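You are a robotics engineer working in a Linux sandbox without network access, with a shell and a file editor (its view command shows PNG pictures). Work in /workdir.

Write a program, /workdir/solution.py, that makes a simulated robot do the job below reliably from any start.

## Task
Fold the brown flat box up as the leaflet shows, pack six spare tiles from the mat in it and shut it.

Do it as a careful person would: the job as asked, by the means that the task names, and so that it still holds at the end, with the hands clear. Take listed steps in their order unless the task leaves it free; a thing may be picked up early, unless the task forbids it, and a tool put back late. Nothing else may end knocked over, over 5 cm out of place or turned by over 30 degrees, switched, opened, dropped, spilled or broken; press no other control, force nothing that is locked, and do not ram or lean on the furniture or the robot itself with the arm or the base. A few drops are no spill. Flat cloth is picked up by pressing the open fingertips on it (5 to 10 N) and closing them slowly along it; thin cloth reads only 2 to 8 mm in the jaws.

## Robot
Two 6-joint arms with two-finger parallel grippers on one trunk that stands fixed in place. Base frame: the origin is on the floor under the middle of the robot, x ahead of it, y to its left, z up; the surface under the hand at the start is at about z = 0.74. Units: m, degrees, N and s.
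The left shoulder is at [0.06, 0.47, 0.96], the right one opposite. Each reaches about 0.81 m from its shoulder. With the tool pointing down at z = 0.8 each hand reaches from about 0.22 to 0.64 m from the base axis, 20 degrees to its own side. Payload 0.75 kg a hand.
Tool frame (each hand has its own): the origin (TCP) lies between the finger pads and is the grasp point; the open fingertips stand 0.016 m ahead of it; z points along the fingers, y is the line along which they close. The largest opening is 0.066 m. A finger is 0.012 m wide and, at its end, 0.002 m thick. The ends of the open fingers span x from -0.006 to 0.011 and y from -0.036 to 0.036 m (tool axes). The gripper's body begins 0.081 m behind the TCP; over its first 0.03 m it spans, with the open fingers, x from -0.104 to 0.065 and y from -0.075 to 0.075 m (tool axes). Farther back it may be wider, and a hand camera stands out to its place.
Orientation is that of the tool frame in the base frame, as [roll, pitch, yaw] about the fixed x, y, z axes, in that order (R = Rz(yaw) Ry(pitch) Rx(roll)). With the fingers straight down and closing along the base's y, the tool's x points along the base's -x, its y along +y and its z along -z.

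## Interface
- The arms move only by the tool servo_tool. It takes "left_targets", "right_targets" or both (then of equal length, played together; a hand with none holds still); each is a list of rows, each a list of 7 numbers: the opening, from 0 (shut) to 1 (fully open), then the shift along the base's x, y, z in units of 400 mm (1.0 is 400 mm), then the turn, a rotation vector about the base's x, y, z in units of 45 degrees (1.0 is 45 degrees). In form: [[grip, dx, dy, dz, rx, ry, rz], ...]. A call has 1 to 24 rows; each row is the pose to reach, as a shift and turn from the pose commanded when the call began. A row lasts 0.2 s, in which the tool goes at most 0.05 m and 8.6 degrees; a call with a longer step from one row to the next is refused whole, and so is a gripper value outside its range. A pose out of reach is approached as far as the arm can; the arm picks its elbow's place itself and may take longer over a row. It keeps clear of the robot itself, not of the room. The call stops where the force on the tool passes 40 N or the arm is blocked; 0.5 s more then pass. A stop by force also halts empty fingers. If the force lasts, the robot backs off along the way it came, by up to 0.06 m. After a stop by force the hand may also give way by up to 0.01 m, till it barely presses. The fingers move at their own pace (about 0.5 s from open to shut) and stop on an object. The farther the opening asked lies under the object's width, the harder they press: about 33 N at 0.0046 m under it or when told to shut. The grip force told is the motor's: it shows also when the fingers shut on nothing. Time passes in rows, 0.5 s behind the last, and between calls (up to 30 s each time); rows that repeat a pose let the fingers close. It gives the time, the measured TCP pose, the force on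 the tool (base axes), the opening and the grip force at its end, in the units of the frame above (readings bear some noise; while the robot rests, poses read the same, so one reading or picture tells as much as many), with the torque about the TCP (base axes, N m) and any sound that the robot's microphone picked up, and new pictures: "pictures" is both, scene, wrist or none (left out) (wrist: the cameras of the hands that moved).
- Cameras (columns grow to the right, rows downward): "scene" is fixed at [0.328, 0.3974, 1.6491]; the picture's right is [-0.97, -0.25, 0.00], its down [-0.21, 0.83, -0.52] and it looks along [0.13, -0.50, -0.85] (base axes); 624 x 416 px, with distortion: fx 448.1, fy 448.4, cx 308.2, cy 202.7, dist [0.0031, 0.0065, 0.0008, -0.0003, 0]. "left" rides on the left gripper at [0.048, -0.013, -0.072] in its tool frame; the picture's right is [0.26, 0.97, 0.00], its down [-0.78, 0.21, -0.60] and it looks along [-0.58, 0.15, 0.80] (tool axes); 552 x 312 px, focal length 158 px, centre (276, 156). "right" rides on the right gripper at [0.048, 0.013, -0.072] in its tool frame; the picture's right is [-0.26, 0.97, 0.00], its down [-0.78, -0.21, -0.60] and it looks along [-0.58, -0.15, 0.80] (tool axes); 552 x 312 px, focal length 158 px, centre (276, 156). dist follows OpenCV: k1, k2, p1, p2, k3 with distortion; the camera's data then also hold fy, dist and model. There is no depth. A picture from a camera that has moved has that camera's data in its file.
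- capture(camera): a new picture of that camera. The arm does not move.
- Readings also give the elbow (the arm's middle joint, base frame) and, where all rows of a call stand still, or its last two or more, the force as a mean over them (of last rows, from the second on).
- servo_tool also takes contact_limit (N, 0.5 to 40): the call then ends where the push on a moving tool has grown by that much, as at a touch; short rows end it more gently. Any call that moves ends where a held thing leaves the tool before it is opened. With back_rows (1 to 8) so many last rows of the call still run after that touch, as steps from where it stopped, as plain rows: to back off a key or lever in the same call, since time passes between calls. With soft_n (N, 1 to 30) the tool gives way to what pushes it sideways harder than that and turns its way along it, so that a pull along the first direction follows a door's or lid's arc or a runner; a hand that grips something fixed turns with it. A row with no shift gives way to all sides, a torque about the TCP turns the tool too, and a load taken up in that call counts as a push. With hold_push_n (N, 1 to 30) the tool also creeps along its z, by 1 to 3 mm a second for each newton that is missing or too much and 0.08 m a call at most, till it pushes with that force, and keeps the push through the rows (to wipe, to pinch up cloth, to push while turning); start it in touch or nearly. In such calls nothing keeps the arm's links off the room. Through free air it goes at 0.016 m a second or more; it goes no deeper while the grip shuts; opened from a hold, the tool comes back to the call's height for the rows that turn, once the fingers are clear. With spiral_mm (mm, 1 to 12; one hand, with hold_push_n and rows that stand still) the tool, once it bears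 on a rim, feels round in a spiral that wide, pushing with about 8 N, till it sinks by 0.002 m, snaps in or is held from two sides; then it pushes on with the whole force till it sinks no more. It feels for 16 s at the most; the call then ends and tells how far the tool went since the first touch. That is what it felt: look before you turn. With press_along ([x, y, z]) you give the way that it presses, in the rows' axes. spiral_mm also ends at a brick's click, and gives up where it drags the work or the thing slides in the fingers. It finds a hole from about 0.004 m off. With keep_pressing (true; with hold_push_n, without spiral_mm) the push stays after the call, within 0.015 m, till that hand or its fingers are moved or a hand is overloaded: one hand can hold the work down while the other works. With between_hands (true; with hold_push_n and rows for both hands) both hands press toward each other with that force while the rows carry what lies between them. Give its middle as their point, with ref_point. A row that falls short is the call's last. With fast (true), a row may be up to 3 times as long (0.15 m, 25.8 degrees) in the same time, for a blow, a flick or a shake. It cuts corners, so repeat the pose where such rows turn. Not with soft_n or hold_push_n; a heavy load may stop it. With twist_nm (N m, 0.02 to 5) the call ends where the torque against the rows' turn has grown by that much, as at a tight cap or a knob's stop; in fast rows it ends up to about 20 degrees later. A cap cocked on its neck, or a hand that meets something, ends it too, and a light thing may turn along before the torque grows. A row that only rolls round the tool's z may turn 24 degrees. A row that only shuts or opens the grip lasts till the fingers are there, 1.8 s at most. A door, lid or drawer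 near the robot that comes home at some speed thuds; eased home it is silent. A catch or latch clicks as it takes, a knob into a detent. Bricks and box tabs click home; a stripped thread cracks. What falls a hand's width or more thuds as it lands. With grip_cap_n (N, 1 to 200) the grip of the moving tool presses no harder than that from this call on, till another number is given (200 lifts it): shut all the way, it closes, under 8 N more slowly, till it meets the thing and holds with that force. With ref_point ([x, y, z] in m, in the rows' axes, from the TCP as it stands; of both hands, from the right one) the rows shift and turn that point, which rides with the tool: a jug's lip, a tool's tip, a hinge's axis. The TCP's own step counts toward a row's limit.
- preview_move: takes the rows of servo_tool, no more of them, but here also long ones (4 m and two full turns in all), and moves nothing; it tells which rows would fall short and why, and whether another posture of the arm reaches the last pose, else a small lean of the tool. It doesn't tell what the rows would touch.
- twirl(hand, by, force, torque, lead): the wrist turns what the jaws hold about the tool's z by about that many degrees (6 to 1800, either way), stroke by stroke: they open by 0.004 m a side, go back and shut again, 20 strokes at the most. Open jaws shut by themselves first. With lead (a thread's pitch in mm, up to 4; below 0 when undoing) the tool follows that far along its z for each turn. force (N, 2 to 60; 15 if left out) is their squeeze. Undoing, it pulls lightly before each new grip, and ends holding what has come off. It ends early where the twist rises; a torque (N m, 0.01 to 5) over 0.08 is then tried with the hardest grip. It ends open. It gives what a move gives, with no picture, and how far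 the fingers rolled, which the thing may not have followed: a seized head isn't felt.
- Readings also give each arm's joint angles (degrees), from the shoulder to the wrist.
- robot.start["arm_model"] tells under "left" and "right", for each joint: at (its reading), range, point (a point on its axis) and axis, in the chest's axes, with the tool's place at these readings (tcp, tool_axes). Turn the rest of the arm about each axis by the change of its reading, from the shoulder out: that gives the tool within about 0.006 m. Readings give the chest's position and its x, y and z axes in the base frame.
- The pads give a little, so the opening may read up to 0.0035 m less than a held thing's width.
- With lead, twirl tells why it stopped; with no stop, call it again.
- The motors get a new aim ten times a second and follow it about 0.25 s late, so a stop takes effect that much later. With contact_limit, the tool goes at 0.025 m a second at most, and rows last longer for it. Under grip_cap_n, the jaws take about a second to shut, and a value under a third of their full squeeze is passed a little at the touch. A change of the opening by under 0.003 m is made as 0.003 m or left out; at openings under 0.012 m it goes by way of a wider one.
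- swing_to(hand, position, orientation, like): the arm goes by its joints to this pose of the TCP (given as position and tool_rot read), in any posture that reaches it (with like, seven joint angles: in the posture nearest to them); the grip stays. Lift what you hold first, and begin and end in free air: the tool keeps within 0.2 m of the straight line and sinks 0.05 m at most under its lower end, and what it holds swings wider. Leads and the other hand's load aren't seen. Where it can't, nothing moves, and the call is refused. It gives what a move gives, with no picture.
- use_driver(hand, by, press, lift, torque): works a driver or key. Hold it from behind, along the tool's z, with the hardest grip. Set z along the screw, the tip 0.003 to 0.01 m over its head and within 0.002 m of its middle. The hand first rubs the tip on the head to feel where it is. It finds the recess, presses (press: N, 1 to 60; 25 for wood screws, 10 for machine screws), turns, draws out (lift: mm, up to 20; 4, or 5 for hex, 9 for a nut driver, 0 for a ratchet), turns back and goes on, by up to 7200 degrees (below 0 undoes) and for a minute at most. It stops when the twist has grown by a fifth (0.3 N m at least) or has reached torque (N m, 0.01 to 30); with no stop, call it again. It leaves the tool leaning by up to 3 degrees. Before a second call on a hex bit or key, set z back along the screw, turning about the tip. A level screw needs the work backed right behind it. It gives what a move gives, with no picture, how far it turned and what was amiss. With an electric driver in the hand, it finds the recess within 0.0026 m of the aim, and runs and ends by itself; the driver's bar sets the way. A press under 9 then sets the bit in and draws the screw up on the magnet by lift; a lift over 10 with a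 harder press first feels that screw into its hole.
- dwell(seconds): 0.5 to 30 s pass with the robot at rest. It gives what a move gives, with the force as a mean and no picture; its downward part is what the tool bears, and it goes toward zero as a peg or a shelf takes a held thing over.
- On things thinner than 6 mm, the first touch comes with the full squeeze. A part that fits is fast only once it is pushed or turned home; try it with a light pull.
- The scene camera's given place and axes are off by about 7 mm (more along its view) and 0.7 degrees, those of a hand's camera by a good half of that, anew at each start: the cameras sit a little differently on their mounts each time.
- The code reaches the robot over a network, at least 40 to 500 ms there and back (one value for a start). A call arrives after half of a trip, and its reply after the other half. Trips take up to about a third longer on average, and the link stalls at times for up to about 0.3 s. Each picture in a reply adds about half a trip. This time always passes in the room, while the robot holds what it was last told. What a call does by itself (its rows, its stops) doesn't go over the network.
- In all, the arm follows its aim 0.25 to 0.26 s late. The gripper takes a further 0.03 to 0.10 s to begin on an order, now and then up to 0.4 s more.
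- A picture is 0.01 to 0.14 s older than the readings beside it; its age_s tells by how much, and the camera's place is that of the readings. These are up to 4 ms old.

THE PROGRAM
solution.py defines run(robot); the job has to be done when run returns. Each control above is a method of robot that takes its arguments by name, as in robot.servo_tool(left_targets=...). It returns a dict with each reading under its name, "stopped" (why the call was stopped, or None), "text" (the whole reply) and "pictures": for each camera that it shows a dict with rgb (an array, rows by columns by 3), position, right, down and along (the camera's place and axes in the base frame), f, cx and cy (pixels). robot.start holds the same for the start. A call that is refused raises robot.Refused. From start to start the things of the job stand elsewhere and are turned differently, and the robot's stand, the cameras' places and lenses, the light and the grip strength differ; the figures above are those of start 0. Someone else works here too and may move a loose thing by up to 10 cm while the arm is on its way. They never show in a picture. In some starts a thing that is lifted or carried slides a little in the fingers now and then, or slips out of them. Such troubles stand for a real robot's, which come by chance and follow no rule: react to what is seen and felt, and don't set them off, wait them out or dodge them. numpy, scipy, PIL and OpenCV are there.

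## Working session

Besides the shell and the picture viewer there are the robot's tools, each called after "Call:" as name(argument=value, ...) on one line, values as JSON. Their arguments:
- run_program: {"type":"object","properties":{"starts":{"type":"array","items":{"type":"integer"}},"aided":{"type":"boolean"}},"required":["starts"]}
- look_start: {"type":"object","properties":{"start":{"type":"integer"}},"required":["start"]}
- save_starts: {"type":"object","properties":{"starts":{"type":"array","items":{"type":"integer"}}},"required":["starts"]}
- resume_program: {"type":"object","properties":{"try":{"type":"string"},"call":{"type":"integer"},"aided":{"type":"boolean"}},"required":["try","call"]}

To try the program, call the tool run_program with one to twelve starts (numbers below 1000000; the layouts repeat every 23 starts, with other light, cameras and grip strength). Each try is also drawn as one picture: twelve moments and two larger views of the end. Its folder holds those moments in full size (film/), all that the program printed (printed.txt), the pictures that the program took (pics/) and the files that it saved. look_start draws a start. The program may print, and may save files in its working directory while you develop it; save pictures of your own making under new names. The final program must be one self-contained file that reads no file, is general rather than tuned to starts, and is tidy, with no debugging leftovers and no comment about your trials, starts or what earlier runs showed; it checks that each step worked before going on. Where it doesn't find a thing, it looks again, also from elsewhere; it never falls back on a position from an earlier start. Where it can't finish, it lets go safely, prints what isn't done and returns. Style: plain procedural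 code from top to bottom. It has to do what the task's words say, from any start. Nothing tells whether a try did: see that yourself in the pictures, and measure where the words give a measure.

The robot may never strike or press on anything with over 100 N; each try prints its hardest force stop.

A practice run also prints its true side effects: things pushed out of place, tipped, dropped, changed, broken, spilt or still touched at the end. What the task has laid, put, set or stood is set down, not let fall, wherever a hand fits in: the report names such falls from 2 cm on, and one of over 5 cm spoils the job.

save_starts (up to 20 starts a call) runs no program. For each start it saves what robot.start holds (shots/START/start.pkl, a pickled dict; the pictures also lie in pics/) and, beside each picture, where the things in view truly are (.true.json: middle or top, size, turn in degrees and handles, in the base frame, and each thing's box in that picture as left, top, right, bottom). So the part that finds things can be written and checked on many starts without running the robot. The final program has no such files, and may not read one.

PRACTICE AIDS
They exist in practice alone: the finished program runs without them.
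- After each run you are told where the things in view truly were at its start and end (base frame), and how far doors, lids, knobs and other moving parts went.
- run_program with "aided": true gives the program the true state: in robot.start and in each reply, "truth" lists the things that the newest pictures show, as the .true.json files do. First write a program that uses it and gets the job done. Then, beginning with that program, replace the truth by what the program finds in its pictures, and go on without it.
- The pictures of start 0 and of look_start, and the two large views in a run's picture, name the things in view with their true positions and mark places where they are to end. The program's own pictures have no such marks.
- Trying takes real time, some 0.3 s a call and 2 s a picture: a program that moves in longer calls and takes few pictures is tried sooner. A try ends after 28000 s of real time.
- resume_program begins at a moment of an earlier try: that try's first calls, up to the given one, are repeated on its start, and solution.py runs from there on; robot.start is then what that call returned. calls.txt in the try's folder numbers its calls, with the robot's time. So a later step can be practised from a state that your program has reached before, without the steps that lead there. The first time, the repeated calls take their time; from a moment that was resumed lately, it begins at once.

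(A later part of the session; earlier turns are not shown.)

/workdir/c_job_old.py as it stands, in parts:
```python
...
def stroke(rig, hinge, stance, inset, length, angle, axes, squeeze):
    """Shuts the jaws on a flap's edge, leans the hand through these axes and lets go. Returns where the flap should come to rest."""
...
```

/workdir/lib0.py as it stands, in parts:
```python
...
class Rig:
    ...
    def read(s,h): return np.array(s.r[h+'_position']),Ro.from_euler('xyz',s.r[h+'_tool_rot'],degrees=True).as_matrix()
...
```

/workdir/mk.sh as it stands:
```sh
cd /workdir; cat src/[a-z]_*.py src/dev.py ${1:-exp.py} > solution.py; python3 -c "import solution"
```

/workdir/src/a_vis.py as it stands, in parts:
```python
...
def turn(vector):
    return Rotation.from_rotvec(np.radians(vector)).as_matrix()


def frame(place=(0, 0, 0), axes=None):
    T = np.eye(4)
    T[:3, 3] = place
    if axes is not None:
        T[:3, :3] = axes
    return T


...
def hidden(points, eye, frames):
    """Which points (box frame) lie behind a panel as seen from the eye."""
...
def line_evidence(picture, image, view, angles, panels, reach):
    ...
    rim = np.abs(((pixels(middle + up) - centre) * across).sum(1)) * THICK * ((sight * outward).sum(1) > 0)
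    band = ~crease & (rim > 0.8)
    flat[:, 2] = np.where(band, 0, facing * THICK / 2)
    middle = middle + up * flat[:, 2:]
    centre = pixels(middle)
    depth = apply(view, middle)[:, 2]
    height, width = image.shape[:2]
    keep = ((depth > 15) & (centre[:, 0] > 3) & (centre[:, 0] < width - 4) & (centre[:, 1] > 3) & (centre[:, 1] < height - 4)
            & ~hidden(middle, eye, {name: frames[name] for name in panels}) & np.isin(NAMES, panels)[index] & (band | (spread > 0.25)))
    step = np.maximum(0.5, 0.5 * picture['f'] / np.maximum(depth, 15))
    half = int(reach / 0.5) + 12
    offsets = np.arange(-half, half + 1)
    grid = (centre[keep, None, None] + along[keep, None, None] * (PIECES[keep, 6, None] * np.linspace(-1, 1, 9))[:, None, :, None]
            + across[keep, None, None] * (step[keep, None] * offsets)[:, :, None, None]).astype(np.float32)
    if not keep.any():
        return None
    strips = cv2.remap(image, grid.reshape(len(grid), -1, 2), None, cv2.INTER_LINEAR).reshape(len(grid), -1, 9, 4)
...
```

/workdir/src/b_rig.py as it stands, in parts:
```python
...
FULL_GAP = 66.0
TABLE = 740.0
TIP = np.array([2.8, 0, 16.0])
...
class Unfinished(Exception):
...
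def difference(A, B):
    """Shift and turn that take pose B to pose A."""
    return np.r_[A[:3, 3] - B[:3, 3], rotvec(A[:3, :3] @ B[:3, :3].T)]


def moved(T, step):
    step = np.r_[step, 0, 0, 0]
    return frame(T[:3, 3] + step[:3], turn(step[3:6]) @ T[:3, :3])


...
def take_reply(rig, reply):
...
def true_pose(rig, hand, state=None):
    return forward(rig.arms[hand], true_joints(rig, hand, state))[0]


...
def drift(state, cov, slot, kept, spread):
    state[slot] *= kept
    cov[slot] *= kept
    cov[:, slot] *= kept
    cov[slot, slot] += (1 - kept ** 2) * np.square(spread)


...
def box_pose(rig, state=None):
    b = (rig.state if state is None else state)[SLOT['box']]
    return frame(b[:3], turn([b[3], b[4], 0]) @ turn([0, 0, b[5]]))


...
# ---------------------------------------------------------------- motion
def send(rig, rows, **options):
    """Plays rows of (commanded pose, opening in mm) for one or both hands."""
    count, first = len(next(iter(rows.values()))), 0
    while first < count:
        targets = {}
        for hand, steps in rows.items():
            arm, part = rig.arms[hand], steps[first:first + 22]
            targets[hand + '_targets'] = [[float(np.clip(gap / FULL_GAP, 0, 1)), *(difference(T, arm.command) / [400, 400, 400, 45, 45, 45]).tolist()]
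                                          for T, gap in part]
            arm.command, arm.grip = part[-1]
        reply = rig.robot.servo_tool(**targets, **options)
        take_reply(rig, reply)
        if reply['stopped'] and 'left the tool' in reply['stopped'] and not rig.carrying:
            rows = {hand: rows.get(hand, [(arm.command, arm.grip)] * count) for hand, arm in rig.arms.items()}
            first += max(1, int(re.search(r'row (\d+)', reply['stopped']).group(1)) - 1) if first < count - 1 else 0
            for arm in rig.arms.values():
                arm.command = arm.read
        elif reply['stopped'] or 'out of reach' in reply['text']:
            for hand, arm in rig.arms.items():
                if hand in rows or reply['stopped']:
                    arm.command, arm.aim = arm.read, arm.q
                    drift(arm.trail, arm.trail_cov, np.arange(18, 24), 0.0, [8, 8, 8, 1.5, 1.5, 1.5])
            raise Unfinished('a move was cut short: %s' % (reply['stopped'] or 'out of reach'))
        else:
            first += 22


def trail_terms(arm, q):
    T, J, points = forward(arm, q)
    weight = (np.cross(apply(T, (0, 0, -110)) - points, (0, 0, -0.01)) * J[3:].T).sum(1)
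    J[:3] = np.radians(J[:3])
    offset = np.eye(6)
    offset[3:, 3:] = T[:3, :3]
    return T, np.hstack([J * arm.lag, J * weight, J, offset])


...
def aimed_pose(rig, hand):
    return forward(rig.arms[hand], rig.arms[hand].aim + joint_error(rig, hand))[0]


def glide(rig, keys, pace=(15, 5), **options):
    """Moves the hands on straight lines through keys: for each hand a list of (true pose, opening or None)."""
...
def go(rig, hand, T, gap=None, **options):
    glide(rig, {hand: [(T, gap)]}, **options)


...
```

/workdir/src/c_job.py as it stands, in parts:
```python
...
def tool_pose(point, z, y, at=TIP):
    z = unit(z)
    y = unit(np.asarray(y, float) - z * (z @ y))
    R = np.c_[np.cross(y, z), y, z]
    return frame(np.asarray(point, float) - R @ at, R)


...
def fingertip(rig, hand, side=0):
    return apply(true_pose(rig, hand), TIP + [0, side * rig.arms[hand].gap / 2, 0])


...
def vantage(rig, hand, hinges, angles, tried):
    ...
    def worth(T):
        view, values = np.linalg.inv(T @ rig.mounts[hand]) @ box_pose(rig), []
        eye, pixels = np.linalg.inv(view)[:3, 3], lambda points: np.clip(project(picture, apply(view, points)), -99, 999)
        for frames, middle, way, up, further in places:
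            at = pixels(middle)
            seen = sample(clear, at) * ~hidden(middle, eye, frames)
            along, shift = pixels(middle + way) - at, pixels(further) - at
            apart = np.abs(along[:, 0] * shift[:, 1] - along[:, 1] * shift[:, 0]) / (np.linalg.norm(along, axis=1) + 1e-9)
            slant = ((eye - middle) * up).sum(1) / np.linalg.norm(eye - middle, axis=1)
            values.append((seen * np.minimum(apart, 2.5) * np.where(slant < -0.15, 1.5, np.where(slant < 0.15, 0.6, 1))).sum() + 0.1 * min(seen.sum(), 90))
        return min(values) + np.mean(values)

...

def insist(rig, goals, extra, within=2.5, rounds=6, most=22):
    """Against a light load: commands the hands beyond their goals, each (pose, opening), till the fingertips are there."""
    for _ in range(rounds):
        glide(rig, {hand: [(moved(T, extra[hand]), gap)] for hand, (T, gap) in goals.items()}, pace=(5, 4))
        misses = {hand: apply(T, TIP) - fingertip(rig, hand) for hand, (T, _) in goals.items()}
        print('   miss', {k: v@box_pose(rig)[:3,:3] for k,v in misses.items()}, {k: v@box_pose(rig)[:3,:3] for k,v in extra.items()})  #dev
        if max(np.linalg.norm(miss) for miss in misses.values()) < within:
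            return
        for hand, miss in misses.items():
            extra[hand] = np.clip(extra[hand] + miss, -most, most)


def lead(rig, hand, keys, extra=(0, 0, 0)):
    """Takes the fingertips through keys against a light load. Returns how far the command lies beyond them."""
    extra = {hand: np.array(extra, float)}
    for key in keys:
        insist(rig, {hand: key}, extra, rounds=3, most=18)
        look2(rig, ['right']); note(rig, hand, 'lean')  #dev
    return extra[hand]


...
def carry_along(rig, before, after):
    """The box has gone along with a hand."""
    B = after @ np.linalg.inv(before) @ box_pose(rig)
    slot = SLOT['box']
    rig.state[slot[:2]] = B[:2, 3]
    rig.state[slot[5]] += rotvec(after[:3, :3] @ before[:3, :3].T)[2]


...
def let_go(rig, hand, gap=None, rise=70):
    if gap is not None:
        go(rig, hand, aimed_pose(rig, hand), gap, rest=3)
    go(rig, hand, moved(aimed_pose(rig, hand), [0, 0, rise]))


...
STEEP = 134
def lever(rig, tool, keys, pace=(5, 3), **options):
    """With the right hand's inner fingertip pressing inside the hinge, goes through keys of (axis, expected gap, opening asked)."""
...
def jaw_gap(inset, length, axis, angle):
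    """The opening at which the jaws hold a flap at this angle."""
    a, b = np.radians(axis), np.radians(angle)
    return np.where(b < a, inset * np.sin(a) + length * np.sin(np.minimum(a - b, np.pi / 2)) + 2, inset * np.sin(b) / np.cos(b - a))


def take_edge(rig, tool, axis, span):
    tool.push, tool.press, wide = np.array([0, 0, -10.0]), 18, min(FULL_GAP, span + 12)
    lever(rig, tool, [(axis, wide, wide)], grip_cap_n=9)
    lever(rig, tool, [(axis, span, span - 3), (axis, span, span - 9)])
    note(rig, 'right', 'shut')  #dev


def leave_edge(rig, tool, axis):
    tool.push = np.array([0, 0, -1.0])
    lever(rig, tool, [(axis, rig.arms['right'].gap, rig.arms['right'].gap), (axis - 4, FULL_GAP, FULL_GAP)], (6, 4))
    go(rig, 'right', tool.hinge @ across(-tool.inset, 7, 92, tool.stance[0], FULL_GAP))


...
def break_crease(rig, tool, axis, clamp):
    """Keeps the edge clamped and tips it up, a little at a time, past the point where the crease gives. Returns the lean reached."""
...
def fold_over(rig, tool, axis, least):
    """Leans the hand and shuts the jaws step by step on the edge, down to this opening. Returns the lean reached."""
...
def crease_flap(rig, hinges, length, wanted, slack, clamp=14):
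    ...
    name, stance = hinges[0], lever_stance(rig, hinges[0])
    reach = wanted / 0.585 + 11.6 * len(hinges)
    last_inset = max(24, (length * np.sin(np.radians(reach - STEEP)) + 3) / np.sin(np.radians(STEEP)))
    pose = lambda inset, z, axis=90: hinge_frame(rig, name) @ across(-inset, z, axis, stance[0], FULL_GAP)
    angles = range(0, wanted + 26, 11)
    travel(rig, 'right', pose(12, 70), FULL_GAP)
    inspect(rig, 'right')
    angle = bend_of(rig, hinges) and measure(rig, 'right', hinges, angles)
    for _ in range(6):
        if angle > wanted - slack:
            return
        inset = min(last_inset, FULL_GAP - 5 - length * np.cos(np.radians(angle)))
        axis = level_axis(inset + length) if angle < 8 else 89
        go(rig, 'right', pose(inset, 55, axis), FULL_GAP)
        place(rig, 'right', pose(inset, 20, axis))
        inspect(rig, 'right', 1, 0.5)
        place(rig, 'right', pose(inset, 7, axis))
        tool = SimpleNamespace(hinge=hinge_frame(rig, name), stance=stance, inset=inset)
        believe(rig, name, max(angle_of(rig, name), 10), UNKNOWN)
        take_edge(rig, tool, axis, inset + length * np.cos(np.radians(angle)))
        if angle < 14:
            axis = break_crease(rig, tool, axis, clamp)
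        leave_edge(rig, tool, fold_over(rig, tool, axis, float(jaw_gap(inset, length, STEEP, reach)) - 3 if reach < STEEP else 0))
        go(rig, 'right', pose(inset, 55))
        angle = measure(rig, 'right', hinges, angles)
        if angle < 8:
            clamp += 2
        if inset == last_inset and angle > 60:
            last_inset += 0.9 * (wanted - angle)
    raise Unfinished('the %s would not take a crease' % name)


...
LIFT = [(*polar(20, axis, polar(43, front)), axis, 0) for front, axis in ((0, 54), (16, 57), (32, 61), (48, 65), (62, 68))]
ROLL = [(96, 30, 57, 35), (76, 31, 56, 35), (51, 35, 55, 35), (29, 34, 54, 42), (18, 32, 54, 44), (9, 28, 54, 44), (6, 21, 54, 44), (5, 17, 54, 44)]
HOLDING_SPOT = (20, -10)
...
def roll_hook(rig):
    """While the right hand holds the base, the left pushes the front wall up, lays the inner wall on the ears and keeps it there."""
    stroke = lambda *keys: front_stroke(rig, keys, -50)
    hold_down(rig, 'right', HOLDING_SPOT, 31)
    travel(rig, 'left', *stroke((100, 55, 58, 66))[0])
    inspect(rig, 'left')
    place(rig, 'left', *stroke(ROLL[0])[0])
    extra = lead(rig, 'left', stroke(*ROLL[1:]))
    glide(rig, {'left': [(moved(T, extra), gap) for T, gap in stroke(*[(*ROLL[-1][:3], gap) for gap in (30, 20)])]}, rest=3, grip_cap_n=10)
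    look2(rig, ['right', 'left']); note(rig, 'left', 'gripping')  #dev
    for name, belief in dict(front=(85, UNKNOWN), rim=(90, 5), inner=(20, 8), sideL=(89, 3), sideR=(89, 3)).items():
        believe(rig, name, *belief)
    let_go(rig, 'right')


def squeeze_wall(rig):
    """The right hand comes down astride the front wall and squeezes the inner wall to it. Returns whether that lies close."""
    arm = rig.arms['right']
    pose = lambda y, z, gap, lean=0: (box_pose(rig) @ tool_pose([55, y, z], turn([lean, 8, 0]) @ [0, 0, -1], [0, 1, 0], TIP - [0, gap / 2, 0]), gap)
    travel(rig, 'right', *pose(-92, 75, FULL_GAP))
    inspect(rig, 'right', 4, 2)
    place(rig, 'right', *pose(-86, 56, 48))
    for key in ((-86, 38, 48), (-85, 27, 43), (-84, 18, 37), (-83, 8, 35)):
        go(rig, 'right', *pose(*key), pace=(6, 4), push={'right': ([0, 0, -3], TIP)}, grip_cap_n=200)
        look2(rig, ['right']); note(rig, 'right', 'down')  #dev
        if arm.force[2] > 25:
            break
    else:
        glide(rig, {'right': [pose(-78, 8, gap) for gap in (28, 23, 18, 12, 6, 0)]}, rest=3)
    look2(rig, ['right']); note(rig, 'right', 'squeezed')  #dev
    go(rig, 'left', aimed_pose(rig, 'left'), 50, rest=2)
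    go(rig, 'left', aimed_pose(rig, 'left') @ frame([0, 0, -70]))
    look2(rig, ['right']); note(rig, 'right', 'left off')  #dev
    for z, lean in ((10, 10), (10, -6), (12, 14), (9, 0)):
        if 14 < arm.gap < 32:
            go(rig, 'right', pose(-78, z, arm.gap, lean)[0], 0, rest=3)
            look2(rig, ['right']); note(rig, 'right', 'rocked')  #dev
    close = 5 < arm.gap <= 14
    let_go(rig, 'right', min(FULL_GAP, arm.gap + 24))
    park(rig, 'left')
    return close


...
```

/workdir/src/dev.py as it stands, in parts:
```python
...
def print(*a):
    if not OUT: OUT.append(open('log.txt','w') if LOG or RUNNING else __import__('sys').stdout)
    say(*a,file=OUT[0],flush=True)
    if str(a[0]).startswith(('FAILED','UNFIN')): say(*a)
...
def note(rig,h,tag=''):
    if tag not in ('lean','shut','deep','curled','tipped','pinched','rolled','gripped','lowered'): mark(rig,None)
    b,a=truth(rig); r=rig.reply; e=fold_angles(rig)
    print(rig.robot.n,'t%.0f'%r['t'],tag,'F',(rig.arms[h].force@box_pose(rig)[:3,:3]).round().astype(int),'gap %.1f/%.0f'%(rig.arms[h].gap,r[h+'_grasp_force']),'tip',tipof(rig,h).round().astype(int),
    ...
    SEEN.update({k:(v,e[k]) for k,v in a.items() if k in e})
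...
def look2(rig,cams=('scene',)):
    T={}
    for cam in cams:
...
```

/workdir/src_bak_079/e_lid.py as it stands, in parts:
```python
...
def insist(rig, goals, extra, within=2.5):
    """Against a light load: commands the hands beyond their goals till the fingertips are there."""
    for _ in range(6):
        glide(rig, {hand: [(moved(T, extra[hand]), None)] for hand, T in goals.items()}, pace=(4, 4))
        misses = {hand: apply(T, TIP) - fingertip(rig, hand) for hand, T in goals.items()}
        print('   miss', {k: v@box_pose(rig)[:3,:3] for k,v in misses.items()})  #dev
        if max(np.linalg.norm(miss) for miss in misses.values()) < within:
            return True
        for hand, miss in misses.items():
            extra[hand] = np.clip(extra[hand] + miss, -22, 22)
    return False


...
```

Call:
resume_program(try="080_start42", call=626, aided=true)

```text
start 42: the program ran to its end; ended at 972 s after 25 calls; force stops 0; side effects: tile box is still touched; tile box front is still touched; tile box inner is still touched; picture: runs/081_start42/film.png
truly, at the start (base frame, m): brown flat box middle [0.405, -0.041, 0.741], turned -161.0 degrees; spare tile middle [0.488, 0.224, 0.757], turned 106.0 degrees; brown flat box inside top [0.406, -0.043, 0.743], turned -161.0 degrees; spare tile middle [0.322, 0.188, 0.757], turned 99.0 degrees; spare tile middle [0.405, 0.206, 0.757], turned 104.0 degrees; spare tile middle [0.304, 0.27, 0.757], turned 97.0 degrees; spare tile middle [0.387, 0.288, 0.757], turned 109.0 degrees; spare tile middle [0.47, 0.306, 0.757], turned 96.0 degrees; brown flat box front wall middle [0.374, 0.049, 0.741], turned to -0.0 degrees (shut 90.0, open 0.0); brown flat box wall top middle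 [0.366, 0.073, 0.741], turned to -0.0 degrees (shut 90.0, open 0.0); brown flat box right side middle [0.289, -0.081, 0.741], turned to 0.0 degrees (shut 90.0, open 0.0); brown flat box right front ear middle [0.257, 0.011, 0.741], turned to -0.0 degrees (shut 90.0, open 0.0); brown flat box inner wall middle [0.358, 0.096, 0.741], turned to 0.0 degrees (shut 90.0, open 0.0); brown flat box back wall middle [0.436, -0.132, 0.741], turned to -0.0 degrees (shut 90.0, open 0.0); brown flat box right back ear middle [0.32, -0.171, 0.741], turned to 0.0 degrees (shut 90.0, open 0.0); brown flat box left side middle [0.522, -0.002, 0.741], turned to 0.0 degrees (shut 90.0, open 0.0)
truly, at the end (base frame, m): brown flat box middle [0.398, -0.166, 0.743], turned -151.0 degrees; spare tile middle [0.488, 0.224, 0.757], turned 106.0 degrees; brown flat box inside top [0.399, -0.167, 0.744], turned -151.0 degrees; spare tile middle [0.322, 0.188, 0.757], turned 99.0 degrees; spare tile middle [0.405, 0.206, 0.757], turned 104.0 degrees; spare tile middle [0.304, 0.27, 0.757], turned 97.0 degrees; spare tile middle [0.387, 0.288, 0.757], turned 109.0 degrees; spare tile middle [0.47, 0.306, 0.757], turned 96.0 degrees; brown flat box wall top middle [0.364, -0.103, 0.786], turned to 69.7 degrees (shut 90.0, open 0.0); brown flat box front wall middle [0.362, -0.1, 0.763], turned to 89.8 degrees (shut 90.0, open 0.0); brown flat box inner wall middle [0.366, -0.106, 0.766], turned to 108.6 degrees (shut 90.0, open 0.0); brown flat box left front ear middle [0.43, -0.067, 0.764], turned to 89.8 degrees (shut 90.0, open 0.0); brown flat box right side middle [0.308, -0.214, 0.765], turned to 88.1 degrees (shut 90.0, open 0.0); brown flat box left side middle [0.488, -0.116, 0.765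], turned to 88.1 degrees (shut 90.0, open 0.0); brown flat box right back ear middle [0.364, -0.265, 0.767], turned to 89.8 degrees (shut 90.0, open 0.0); brown flat box left back ear middle [0.502, -0.193, 0.767], turned to 81.6 degrees (shut 90.0, open 0.0)
truly, parts that move: brown flat box front wall turns from 90 (shut) to 0 (open) degrees: -0 at the start, -0 to 92.8 on the way, 89.8 at the end; brown flat box wall top turns from 90 (shut) to 0 (open) degrees: -0 at the start, -0 to 112.5 on the way, 69.7 at the end; brown flat box right side turns from 90 (shut) to 0 (open) degrees: 0 at the start, 0 to 92 on the way, 88.1 at the end; brown flat box right front ear turns from 90 (shut) to 0 (open) degrees: -0 at the start, -0 to 113.6 on the way, 89.8 at the end; brown flat box inner wall turns from 90 (shut) to 0 (open) degrees: 0 at the start, -5.4 to 108.6 on the way, 108.6 at the end; brown flat box back wall turns from 90 (shut) to 0 (open) degrees: -0 at the start, -0 to 0.1 on the way, 0 at the end; brown flat box right back ear turns from 90 (shut) to 0 (open) degrees: 0 at the start, 0 to 90 on the way, 89.8 at the end; brown flat box left side turns from 90 (shut) to 0 (open) degrees: 0 at the start, 0 to 91.5 on the way, 88.1 at the end
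```

```bash
cd /workdir; cut -c1-200 runs/081_start42/log.txt | sed 's/array//g; s/  */ /g' | head -130
```

```text
628 t951 opened F [3 1 1] gap 29.8/3 tip [ 56 -79 8] fearR=90(83) inner=56(20) fearL=90(83) rim=96(90) front=88(85) sideR=90(94) sideL=90(89) bearR=90(83) box[-3 13]-3 t0
630 t952 low F [4 2 3] gap 29.2/1 tip [ 55 -79 6] box[-3 13]-3 t0
632 t954 reclosed F [3 1 4] gap 23.1/20 tip [ 54 -80 6] inner=68(20) rim=92(90) box[-1 13]-3 t0
634 t956 opened F [-1 0 0] gap 23.7/7 tip [ 53 -81 7] inner=60(20) box[ 0 18]-2 t0
636 t957 low F [2 1 4] gap 30.4/1 tip [ 51 -82 6] box[ 1 20]-2 t0
638 t959 reclosed F [ 1 -1 7] gap 21.8/18 tip [ 51 -83 5] rim=88(90) inner=74(20) box[ 2 18]-2 t0
640 t960 opened F [0 0 0] gap 30.4/4 tip [ 50 -84 7] inner=65(20) box[ 2 24]-2 t0
 call 641 stopped in row 2 (right hand): the held thing left the tool; the commanded pose is now the measured one
643 t963 low F [ 6 3 23] gap 30.0/3 tip [ 40 -91 3] box[ 6 34]-1 t0
645 t965 reclosed F [ 0 -4 10] gap 21.0/16 tip [ 40 -95 4] rim=83(90) inner=81(20) box[ 6 34]-1 t0
647 t966 rock 10 F [11 6 22] gap 18.3/16 tip [ 37 -96 3] rim=79(90) inner=88(20) box[ 8 36]-1 t0
649 t969 rock -8 F [-2 -4 15] gap 20.2/17 tip [ 36 -100 6] fearR=92(83) rim=71(90) inner=100(20) front=91(85) fearL=92(83) box[ 9 37]+0 t0
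651 t972 rock 10 F [10 5 20] gap 10.1/20 tip [ 34 -100 4] inner=109(20) box[ 9 37]+0 t1
MARK 651 end
```

```bash
cd /workdir && cat > exp.py <<'E'
RESUME=('080_start42',626)
def experiment(rig):
    arm=rig.arms['right']
    pose = lambda y, z, gap, lean=0, x=55: (box_pose(rig) @ tool_pose([x, y, z], turn([lean, 8, 0]) @ [0, 0, -1], [0, 1, 0], TIP - [0, gap / 2, 0]), gap)
    def nt(t): look2(rig,['right']); note(rig,'right',t)
    go(rig,'right',aimed_pose(rig,'right'),32,rest=2); nt('opened')
    go(rig,'right',pose(-78,4,0)[0],32,push={'right':([0,0,-2],TIP)},rest=1); nt('low')
    for lean in (0,10,-8,10,-8,10,-8,10,-8,0):
        go(rig,'right',pose(-78,4,0,lean)[0],0,rest=2,push={'right':([0,0,-2],TIP)}); nt('rock %d'%lean)
        if arm.gap<12: return
E
sh mk.sh
```

```text
(no output)
```

Call:
resume_program(try="080_start42", call=626, aided=true)

```text
start 42: the program ran to its end; ended at 964 s after 16 calls; force stops 0; side effects: tile box is still touched; tile box front is still touched; tile box inner is still touched; picture: runs/082_start42/film.png
truly, at the start (base frame, m): brown flat box middle [0.405, -0.041, 0.741], turned -161.0 degrees; spare tile middle [0.488, 0.224, 0.757], turned 106.0 degrees; brown flat box inside top [0.406, -0.043, 0.743], turned -161.0 degrees; spare tile middle [0.322, 0.188, 0.757], turned 99.0 degrees; spare tile middle [0.405, 0.206, 0.757], turned 104.0 degrees; spare tile middle [0.304, 0.27, 0.757], turned 97.0 degrees; spare tile middle [0.387, 0.288, 0.757], turned 109.0 degrees; spare tile middle [0.47, 0.306, 0.757], turned 96.0 degrees; brown flat box front wall middle [0.374, 0.049, 0.741], turned to -0.0 degrees (shut 90.0, open 0.0); brown flat box wall top middle [0.366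, 0.073, 0.741], turned to -0.0 degrees (shut 90.0, open 0.0); brown flat box right side middle [0.289, -0.081, 0.741], turned to 0.0 degrees (shut 90.0, open 0.0); brown flat box right front ear middle [0.257, 0.011, 0.741], turned to -0.0 degrees (shut 90.0, open 0.0); brown flat box inner wall middle [0.358, 0.096, 0.741], turned to 0.0 degrees (shut 90.0, open 0.0); brown flat box back wall middle [0.436, -0.132, 0.741], turned to -0.0 degrees (shut 90.0, open 0.0); brown flat box right back ear middle [0.32, -0.171, 0.741], turned to 0.0 degrees (shut 90.0, open 0.0); brown flat box left side middle [0.522, -0.002, 0.741], turned to 0.0 degrees (shut 90.0, open 0.0)
truly, at the end (base frame, m): brown flat box middle [0.389, -0.196, 0.752], turned -152.0 degrees; spare tile middle [0.488, 0.224, 0.757], turned 106.0 degrees; brown flat box inside top [0.389, -0.198, 0.754], turned -152.0 degrees; spare tile middle [0.322, 0.188, 0.757], turned 99.0 degrees; spare tile middle [0.304, 0.27, 0.757], turned 97.0 degrees; spare tile middle [0.47, 0.306, 0.757], turned 96.0 degrees; brown flat box front wall middle [0.352, -0.129, 0.763], turned to 89.8 degrees (shut 90.0, open 0.0); brown flat box inner wall middle [0.355, -0.134, 0.766], turned to 105.9 degrees (shut 90.0, open 0.0); brown flat box wall top middle [0.352, -0.129, 0.785], turned to 74.4 degrees (shut 90.0, open 0.0); brown flat box right side middle [0.297, -0.242, 0.774], turned to 88.4 degrees (shut 90.0, open 0.0); brown flat box left side middle [0.477, -0.145, 0.774], turned to 88.4 degrees (shut 90.0, open 0.0); brown flat box right back ear middle [0.352, -0.292, 0.785], turned to 89.8 degrees (shut 90.0, open 0.0); brown flat box back wall middle [0.434, -0.28, 0.766], turned to -0.9 degrees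 (shut 90.0, open 0.0); brown flat box left back ear middle [0.491, -0.221, 0.785], turned to 81.6 degrees (shut 90.0, open 0.0); brown flat box right lid wing middle [0.378, -0.415, 0.778], turned to 0.0 degrees (shut 90.0, open 0.0); brown flat box lid middle [0.477, -0.359, 0.778], turned to -0.1 degrees (shut 90.0, open 0.0)
truly, parts that move: brown flat box front wall turns from 90 (shut) to 0 (open) degrees: -0 at the start, -0 to 90.7 on the way, 89.8 at the end; brown flat box wall top turns from 90 (shut) to 0 (open) degrees: -0 at the start, -0 to 96.2 on the way, 74.4 at the end; brown flat box right side turns from 90 (shut) to 0 (open) degrees: 0 at the start, 0 to 90.6 on the way, 88.4 at the end; brown flat box right front ear turns from 90 (shut) to 0 (open) degrees: -0 at the start, -0 to -0 on the way, -0 at the end; brown flat box inner wall turns from 90 (shut) to 0 (open) degrees: 0 at the start, 0 to 106 on the way, 105.9 at the end; brown flat box back wall turns from 90 (shut) to 0 (open) degrees: -0 at the start, -0.9 to 0.2 on the way, -0.9 at the end; brown flat box right back ear turns from 90 (shut) to 0 (open) degrees: 0 at the start, 0 to 89.9 on the way, 89.8 at the end; brown flat box left side turns from 90 (shut) to 0 (open) degrees: 0 at the start, 0 to 90.6 on the way, 88.4 at the end
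```

```bash
cd /workdir; cut -c1-200 runs/082_start42/log.txt | sed 's/array//g; s/  */ /g' | head -130
```

```text
628 t951 opened F [3 1 1] gap 31.3/2 tip [ 56 -79 8] inner=54(20) rim=95(90) front=88(85) sideR=90(94) sideL=90(89) bearR=90(83) bearL=82(81) box[-4 14]-4 t0
630 t952 low F [3 0 6] gap 31.1/2 tip [ 56 -79 3] box[-4 14]-3 t0
632 t953 rock 0 F [4 0 8] gap 25.2/21 tip [ 56 -81 3] inner=63(20) box[-3 14]-3 t0
634 t955 rock 10 F [4 0 9] gap 23.7/17 tip [ 55 -80 5] box[-2 13]-3 t0
636 t957 rock -8 F [-2 -5 13] gap 26.0/21 tip [ 59 -78 5] inner=72(20) front=91(85) rim=87(90) box[-3 11]-2 t0
638 t960 rock 10 F [6 1 9] gap 15.1/20 tip [ 57 -80 3] inner=97(20) rim=74(90) box[-2 10]-2 t0
640 t962 rock -8 F [-3 -6 14] gap 16.6/21 tip [ 59 -79 5] inner=101(20) rim=70(90) box[-2 9]-1 t0
642 t964 rock 10 F [ 9 2 13] gap 8.6/21 tip [ 58 -78 4] inner=106(20) rim=74(90) box[0 7]-1 t8
MARK 642 end
```

```bash
cd /workdir && python3 - <<'E'
s=open('src/c_job.py').read()
def rep(a,b,cnt=1):
    global s
    assert s.count(a)>=1,a
    s=s.replace(a,b)
rep("ROLL = [(96, 30, 57, 35), (76, 31, 56, 35), (51, 35, 55, 35), (29, 34, 54, 42), (18, 32, 54, 44), (9, 28, 54, 44), (6, 21, 54, 44), (5, 17, 54, 44)]",
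    "ROLL = [(104, 13, 56, 35), (74, 12, 55, 35), (54, 23, 54, 35), (37, 29, 54, 35), (23, 30, 54, 40), (13, 28, 54, 40), (8, 22, 54, 40), (6, 19, 54, 40)]")
rep("stroke((100, 55, 58, 66))","stroke((115, 55, 58, 66))")
rep("insist(rig, {hand: key}, extra, rounds=3, most=18)","insist(rig, {hand: key}, extra, 3.2, 3)")
rep("within=2.5, rounds=6, most=22):","within=2.5, rounds=6):")
rep("-most, most)","-22, 22)")
a=s.index("    for key in ((-86, 38, 48)"); b=s.index("    let_go(rig, 'right', min(FULL_GAP, arm.gap + 24))")
s=s[:a]+'''    down = {'right': ([0, 0, -2], TIP)}
    for key in ((-86, 38, 48), (-85, 27, 43), (-84, 16, 37), (-83, 4, 35)):
        go(rig, 'right', *pose(*key), pace=(6, 4), push=down, grip_cap_n=200)
        note(rig, 'right', 'down')  #dev
        if arm.force[2] > 25:
            break
    astride = fingertip(rig, 'right')[2] < TABLE + 14
    if astride:
        glide(rig, {'right': [pose(-78, 4, gap) for gap in (28, 22, 16, 8, 0)]}, push=down, rest=3)
    look2(rig, ['right']); note(rig, 'right', 'squeezed')  #dev
    go(rig, 'left', aimed_pose(rig, 'left'), 50, rest=2)
    go(rig, 'left', aimed_pose(rig, 'left') @ frame([0, 0, -70]))
    for _ in range(6):
        if astride and arm.gap > 11:
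            glide(rig, {'right': [pose(-78, 4, 0, lean) for lean in (-10, -10, -10, 12, 12, 12, 0)]}, push=down, rest=2)
            look2(rig, ['right']); note(rig, 'right', 'rocked')  #dev
    close = astride and 5 < arm.gap <= 11
    if astride:
        carry_along(rig, moved(true_pose(rig, 'right'), box_pose(rig)[:3, 1] * 7), true_pose(rig, 'right'))
'''+s[b:]
rep("lever(rig, tool, [(axis, rig.arms['right'].gap, rig.arms['right'].gap), (axis - 4","lever(rig, tool, [(axis, rig.arms['right'].gap, rig.arms['right'].grip), (axis - 4")
rep('''        take_edge(rig, tool, axis, inset + length * np.cos(np.radians(angle)))
        if angle < 14:
            axis = break_crease(rig, tool, axis, clamp)
        leave_edge(rig, tool, fold_over(rig, tool, axis, float(jaw_gap(inset, length, STEEP, reach)) - 3 if reach < STEEP else 0))
        go(rig, 'right', pose(inset, 55))
''','''        try:
            take_edge(rig, tool, axis, inset + length * np.cos(np.radians(angle)))
            if angle < 14:
                axis = break_crease(rig, tool, axis, clamp)
            leave_edge(rig, tool, fold_over(rig, tool, axis, float(jaw_gap(inset, length, STEEP, reach)) - 3 if reach < STEEP else 0))
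        except Unfinished:
            print('   STOPPED', rig.robot.n)  #dev
            go(rig, 'right', moved(true_pose(rig, 'right'), [0, 0, 8]), min(FULL_GAP, rig.arms['right'].gap + 12), rest=2)
            go(rig, 'right', pose(inset, 12), FULL_GAP, pace=(6, 4))
        go(rig, 'right', pose(inset, 55))
''')
rep("    for _ in range(6):\n        if angle > wanted - slack:","    for _ in range(8):\n        if angle > wanted - slack:")
open('src/c_job.py','w').write(s)

s=open('src/b_rig.py').read()
a=s.index("def send("); b=s.index("def trail_terms")
s=s[:a]+'''def send(rig, rows, **options):
    """Plays rows of (commanded pose, opening in mm) for one or both hands. A card that leaves the jaws is no reason to end."""
    while any(rows.values()):
        targets, done = {}, 22
        for hand, steps in rows.items():
            arm = rig.arms[hand]
            targets[hand + '_targets'] = [[float(np.clip(gap / FULL_GAP, 0, 1)), *(difference(T, arm.command) / [400, 400, 400, 45, 45, 45]).tolist()]
                                          for T, gap in steps[:done]]
            arm.command, arm.grip = steps[:done][-1]
        reply = rig.robot.servo_tool(**targets, **options)
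        take_reply(rig, reply)
        if reply['stopped'] and 'left the tool' in reply['stopped'] and not rig.carrying:
            count = len(next(iter(rows.values())))
            done = min(count, int(re.search(r'row (\\d+)', reply['stopped']).group(1))) - 1
            for hand, arm in rig.arms.items():
                steps = rows.get(hand, [(arm.command, arm.grip)] * count)[done:]
                arm.command, way = arm.read, difference(steps[0][0], arm.read)
                rows[hand] = [(moved(arm.read, way * part), steps[0][1]) for part in np.linspace(0, 1, 7)[1:-1]] + steps
        elif reply['stopped'] or 'out of reach' in reply['text']:
            for hand, arm in rig.arms.items():
                if hand in rows or reply['stopped']:
                    arm.command, arm.aim = arm.read, arm.q
                    drift(arm.trail, arm.trail_cov, np.arange(18, 24), 0.0, [8, 8, 8, 1.5, 1.5, 1.5])
            raise Unfinished('a move was cut short: %s' % (reply['stopped'] or 'out of reach'))
        else:
            rows = {hand: steps[done:] for hand, steps in rows.items()}


'''+s[b:]
open('src/b_rig.py','w').write(s)
s=open('src/a_vis.py').read()
rep("~hidden(middle, eye, {name: frames[name] for name in panels})","~hidden(middle, eye, frames)")
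open('src/a_vis.py','w').write(s)
E
grep -n "def squeeze_wall" -A36 src/c_job.py
cat > exp.py <<'E'
RESUME=('080_start42',509)
def experiment(rig):
    steps(rig,7,9)
E
sh mk.sh
```

```text
498:def squeeze_wall(rig):
499-    """The right hand comes down astride the front wall and squeezes the inner wall to it. Returns whether that lies close."""
500-    arm = rig.arms['right']
501-    pose = lambda y, z, gap, lean=0: (box_pose(rig) @ tool_pose([55, y, z], turn([lean, 8, 0]) @ [0, 0, -1], [0, 1, 0], TIP - [0, gap / 2, 0]), gap)
502-    travel(rig, 'right', *pose(-92, 75, FULL_GAP))
503-    inspect(rig, 'right', 4, 2)
504-    place(rig, 'right', *pose(-86, 56, 48))
505-    down = {'right': ([0, 0, -2], TIP)}
506-    for key in ((-86, 38, 48), (-85, 27, 43), (-84, 16, 37), (-83, 4, 35)):
507-        go(rig, 'right', *pose(*key), pace=(6, 4), push=down, grip_cap_n=200)
508-        note(rig, 'right', 'down')  #dev
509-        if arm.force[2] > 25:
510-            break
511-    astride = fingertip(rig, 'right')[2] < TABLE + 14
512-    if astride:
513-        glide(rig, {'right': [pose(-78, 4, gap) for gap in (28, 22, 16, 8, 0)]}, push=down, rest=3)
514-    look2(rig, ['right']); note(rig, 'right', 'squeezed')  #dev
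515-    go(rig, 'left', aimed_pose(rig, 'left'), 50, rest=2)
516-    go(rig, 'left', aimed_pose(rig, 'left') @ frame([0, 0, -70]))
517-    for _ in range(6):
518-        if astride and arm.gap > 11:
519-            glide(rig, {'right': [pose(-78, 4, 0, lean) for lean in (-10, -10, -10, 12, 12, 12, 0)]}, push=down, rest=2)
520-            look2(rig, ['right']); note(rig, 'right', 'rocked')  #dev
521-    close = astride and 5 < arm.gap <= 11
522-    if astride:
523-        carry_along(rig, moved(true_pose(rig, 'right'), box_pose(rig)[:3, 1] * 7), true_pose(rig, 'right'))
524-    let_go(rig, 'right', min(FULL_GAP, arm.gap + 24))
525-    park(rig, 'left')
526-    return close
527-
528-
529-ROLLED = dict(front=(89, 1), rim=(80, 4), inner=(100, 4), fearL=(90, 0.01), fearR=(90, 0.01), sideL=(89, 0.01), sideR=(89, 0.01))
530-
531-
532-def fold_front(rig):
533-    for _ in range(5):
534-        move_box(rig, FRONT_WORK)
```

Call:
resume_program(try="080_start42", call=509, aided=true)

```text
start 42: the program ran to its end; ended at 1167 s after 270 calls; force stops 1, the hardest at 42 N; side effects: none; picture: runs/083_start42/film.png
truly, at the start (base frame, m): brown flat box middle [0.405, -0.041, 0.741], turned -161.0 degrees; spare tile middle [0.488, 0.224, 0.757], turned 106.0 degrees; brown flat box inside top [0.406, -0.043, 0.743], turned -161.0 degrees; spare tile middle [0.322, 0.188, 0.757], turned 99.0 degrees; spare tile middle [0.405, 0.206, 0.757], turned 104.0 degrees; spare tile middle [0.304, 0.27, 0.757], turned 97.0 degrees; spare tile middle [0.387, 0.288, 0.757], turned 109.0 degrees; spare tile middle [0.47, 0.306, 0.757], turned 96.0 degrees; brown flat box front wall middle [0.374, 0.049, 0.741], turned to -0.0 degrees (shut 90.0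, open 0.0); brown flat box wall top middle [0.366, 0.073, 0.741], turned to -0.0 degrees (shut 90.0, open 0.0); brown flat box right side middle [0.289, -0.081, 0.741], turned to 0.0 degrees (shut 90.0, open 0.0); brown flat box right front ear middle [0.257, 0.011, 0.741], turned to -0.0 degrees (shut 90.0, open 0.0); brown flat box inner wall middle [0.358, 0.096, 0.741], turned to 0.0 degrees (shut 90.0, open 0.0); brown flat box back wall middle [0.436, -0.132, 0.741], turned to -0.0 degrees (shut 90.0, open 0.0); brown flat box right back ear middle [0.32, -0.171, 0.741], turned to 0.0 degrees (shut 90.0, open 0.0); brown flat box left side middle [0.522, -0.002, 0.741], turned to 0.0 degrees (shut 90.0, open 0.0)
truly, at the end (base frame, m): brown flat box middle [0.422, -0.217, 0.742], turned -153.0 degrees; spare tile middle [0.488, 0.224, 0.757], turned 106.0 degrees; brown flat box inside top [0.423, -0.219, 0.743], turned -153.0 degrees; spare tile middle [0.405, 0.206, 0.757], turned 104.0 degrees; spare tile middle [0.304, 0.27, 0.757], turned 97.0 degrees; spare tile middle [0.387, 0.288, 0.757], turned 109.0 degrees; spare tile middle [0.47, 0.306, 0.757], turned 96.0 degrees; brown flat box right back ear middle [0.382, -0.317, 0.767], turned to 89.7 degrees (shut 90.0, open 0.0); brown flat box right side middle [0.328, -0.265, 0.763], turned to 80.3 degrees (shut 90.0, open 0.0); brown flat box right lid wing middle [0.406, -0.437, 0.742], turned to 0.3 degrees (shut 90.0, open 0.0); mat middle [0.396, 0.247, 0.744], turned 102.0 degrees; brown flat box right front ear middle [0.318, -0.186, 0.767], turned to 81.3 degrees (shut 90.0, open 0.0); brown flat box back wall middle [0.465, -0.303, 0.742], turned to -0.0 degrees (shut 90.0, open 0.0); brown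 flat box lid middle [0.506, -0.383, 0.742], turned to -0.0 degrees (shut 90.0, open 0.0); brown flat box inner wall middle [0.386, -0.146, 0.789], turned to 51.3 degrees (shut 90.0, open 0.0); brown flat box lid flap middle [0.545, -0.46, 0.742], turned to 0.2 degrees (shut 90.0, open 0.0)
truly, parts that move: brown flat box front wall turns from 90 (shut) to 0 (open) degrees: -0 at the start, -0 to 90.3 on the way, 50.8 at the end; brown flat box wall top turns from 90 (shut) to 0 (open) degrees: -0 at the start, -0 to 112.5 on the way, 57.2 at the end; brown flat box right side turns from 90 (shut) to 0 (open) degrees: 0 at the start, 0 to 92.4 on the way, 80.3 at the end; brown flat box right front ear turns from 90 (shut) to 0 (open) degrees: -0 at the start, -0 to 126.8 on the way, 81.3 at the end; brown flat box inner wall turns from 90 (shut) to 0 (open) degrees: 0 at the start, -5.4 to 94 on the way, 51.3 at the end; brown flat box back wall turns from 90 (shut) to 0 (open) degrees: -0 at the start, -1.4 to 0.1 on the way, -0 at the end; brown flat box right back ear turns from 90 (shut) to 0 (open) degrees: 0 at the start, 0 to 90 on the way, 89.7 at the end; brown flat box left side turns from 90 (shut) to 0 (open) degrees: 0 at the start, 0 to 92.2 on the way, 79.6 at the end
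FAILED rolling the front wall over the right hand cannot reach the work
```

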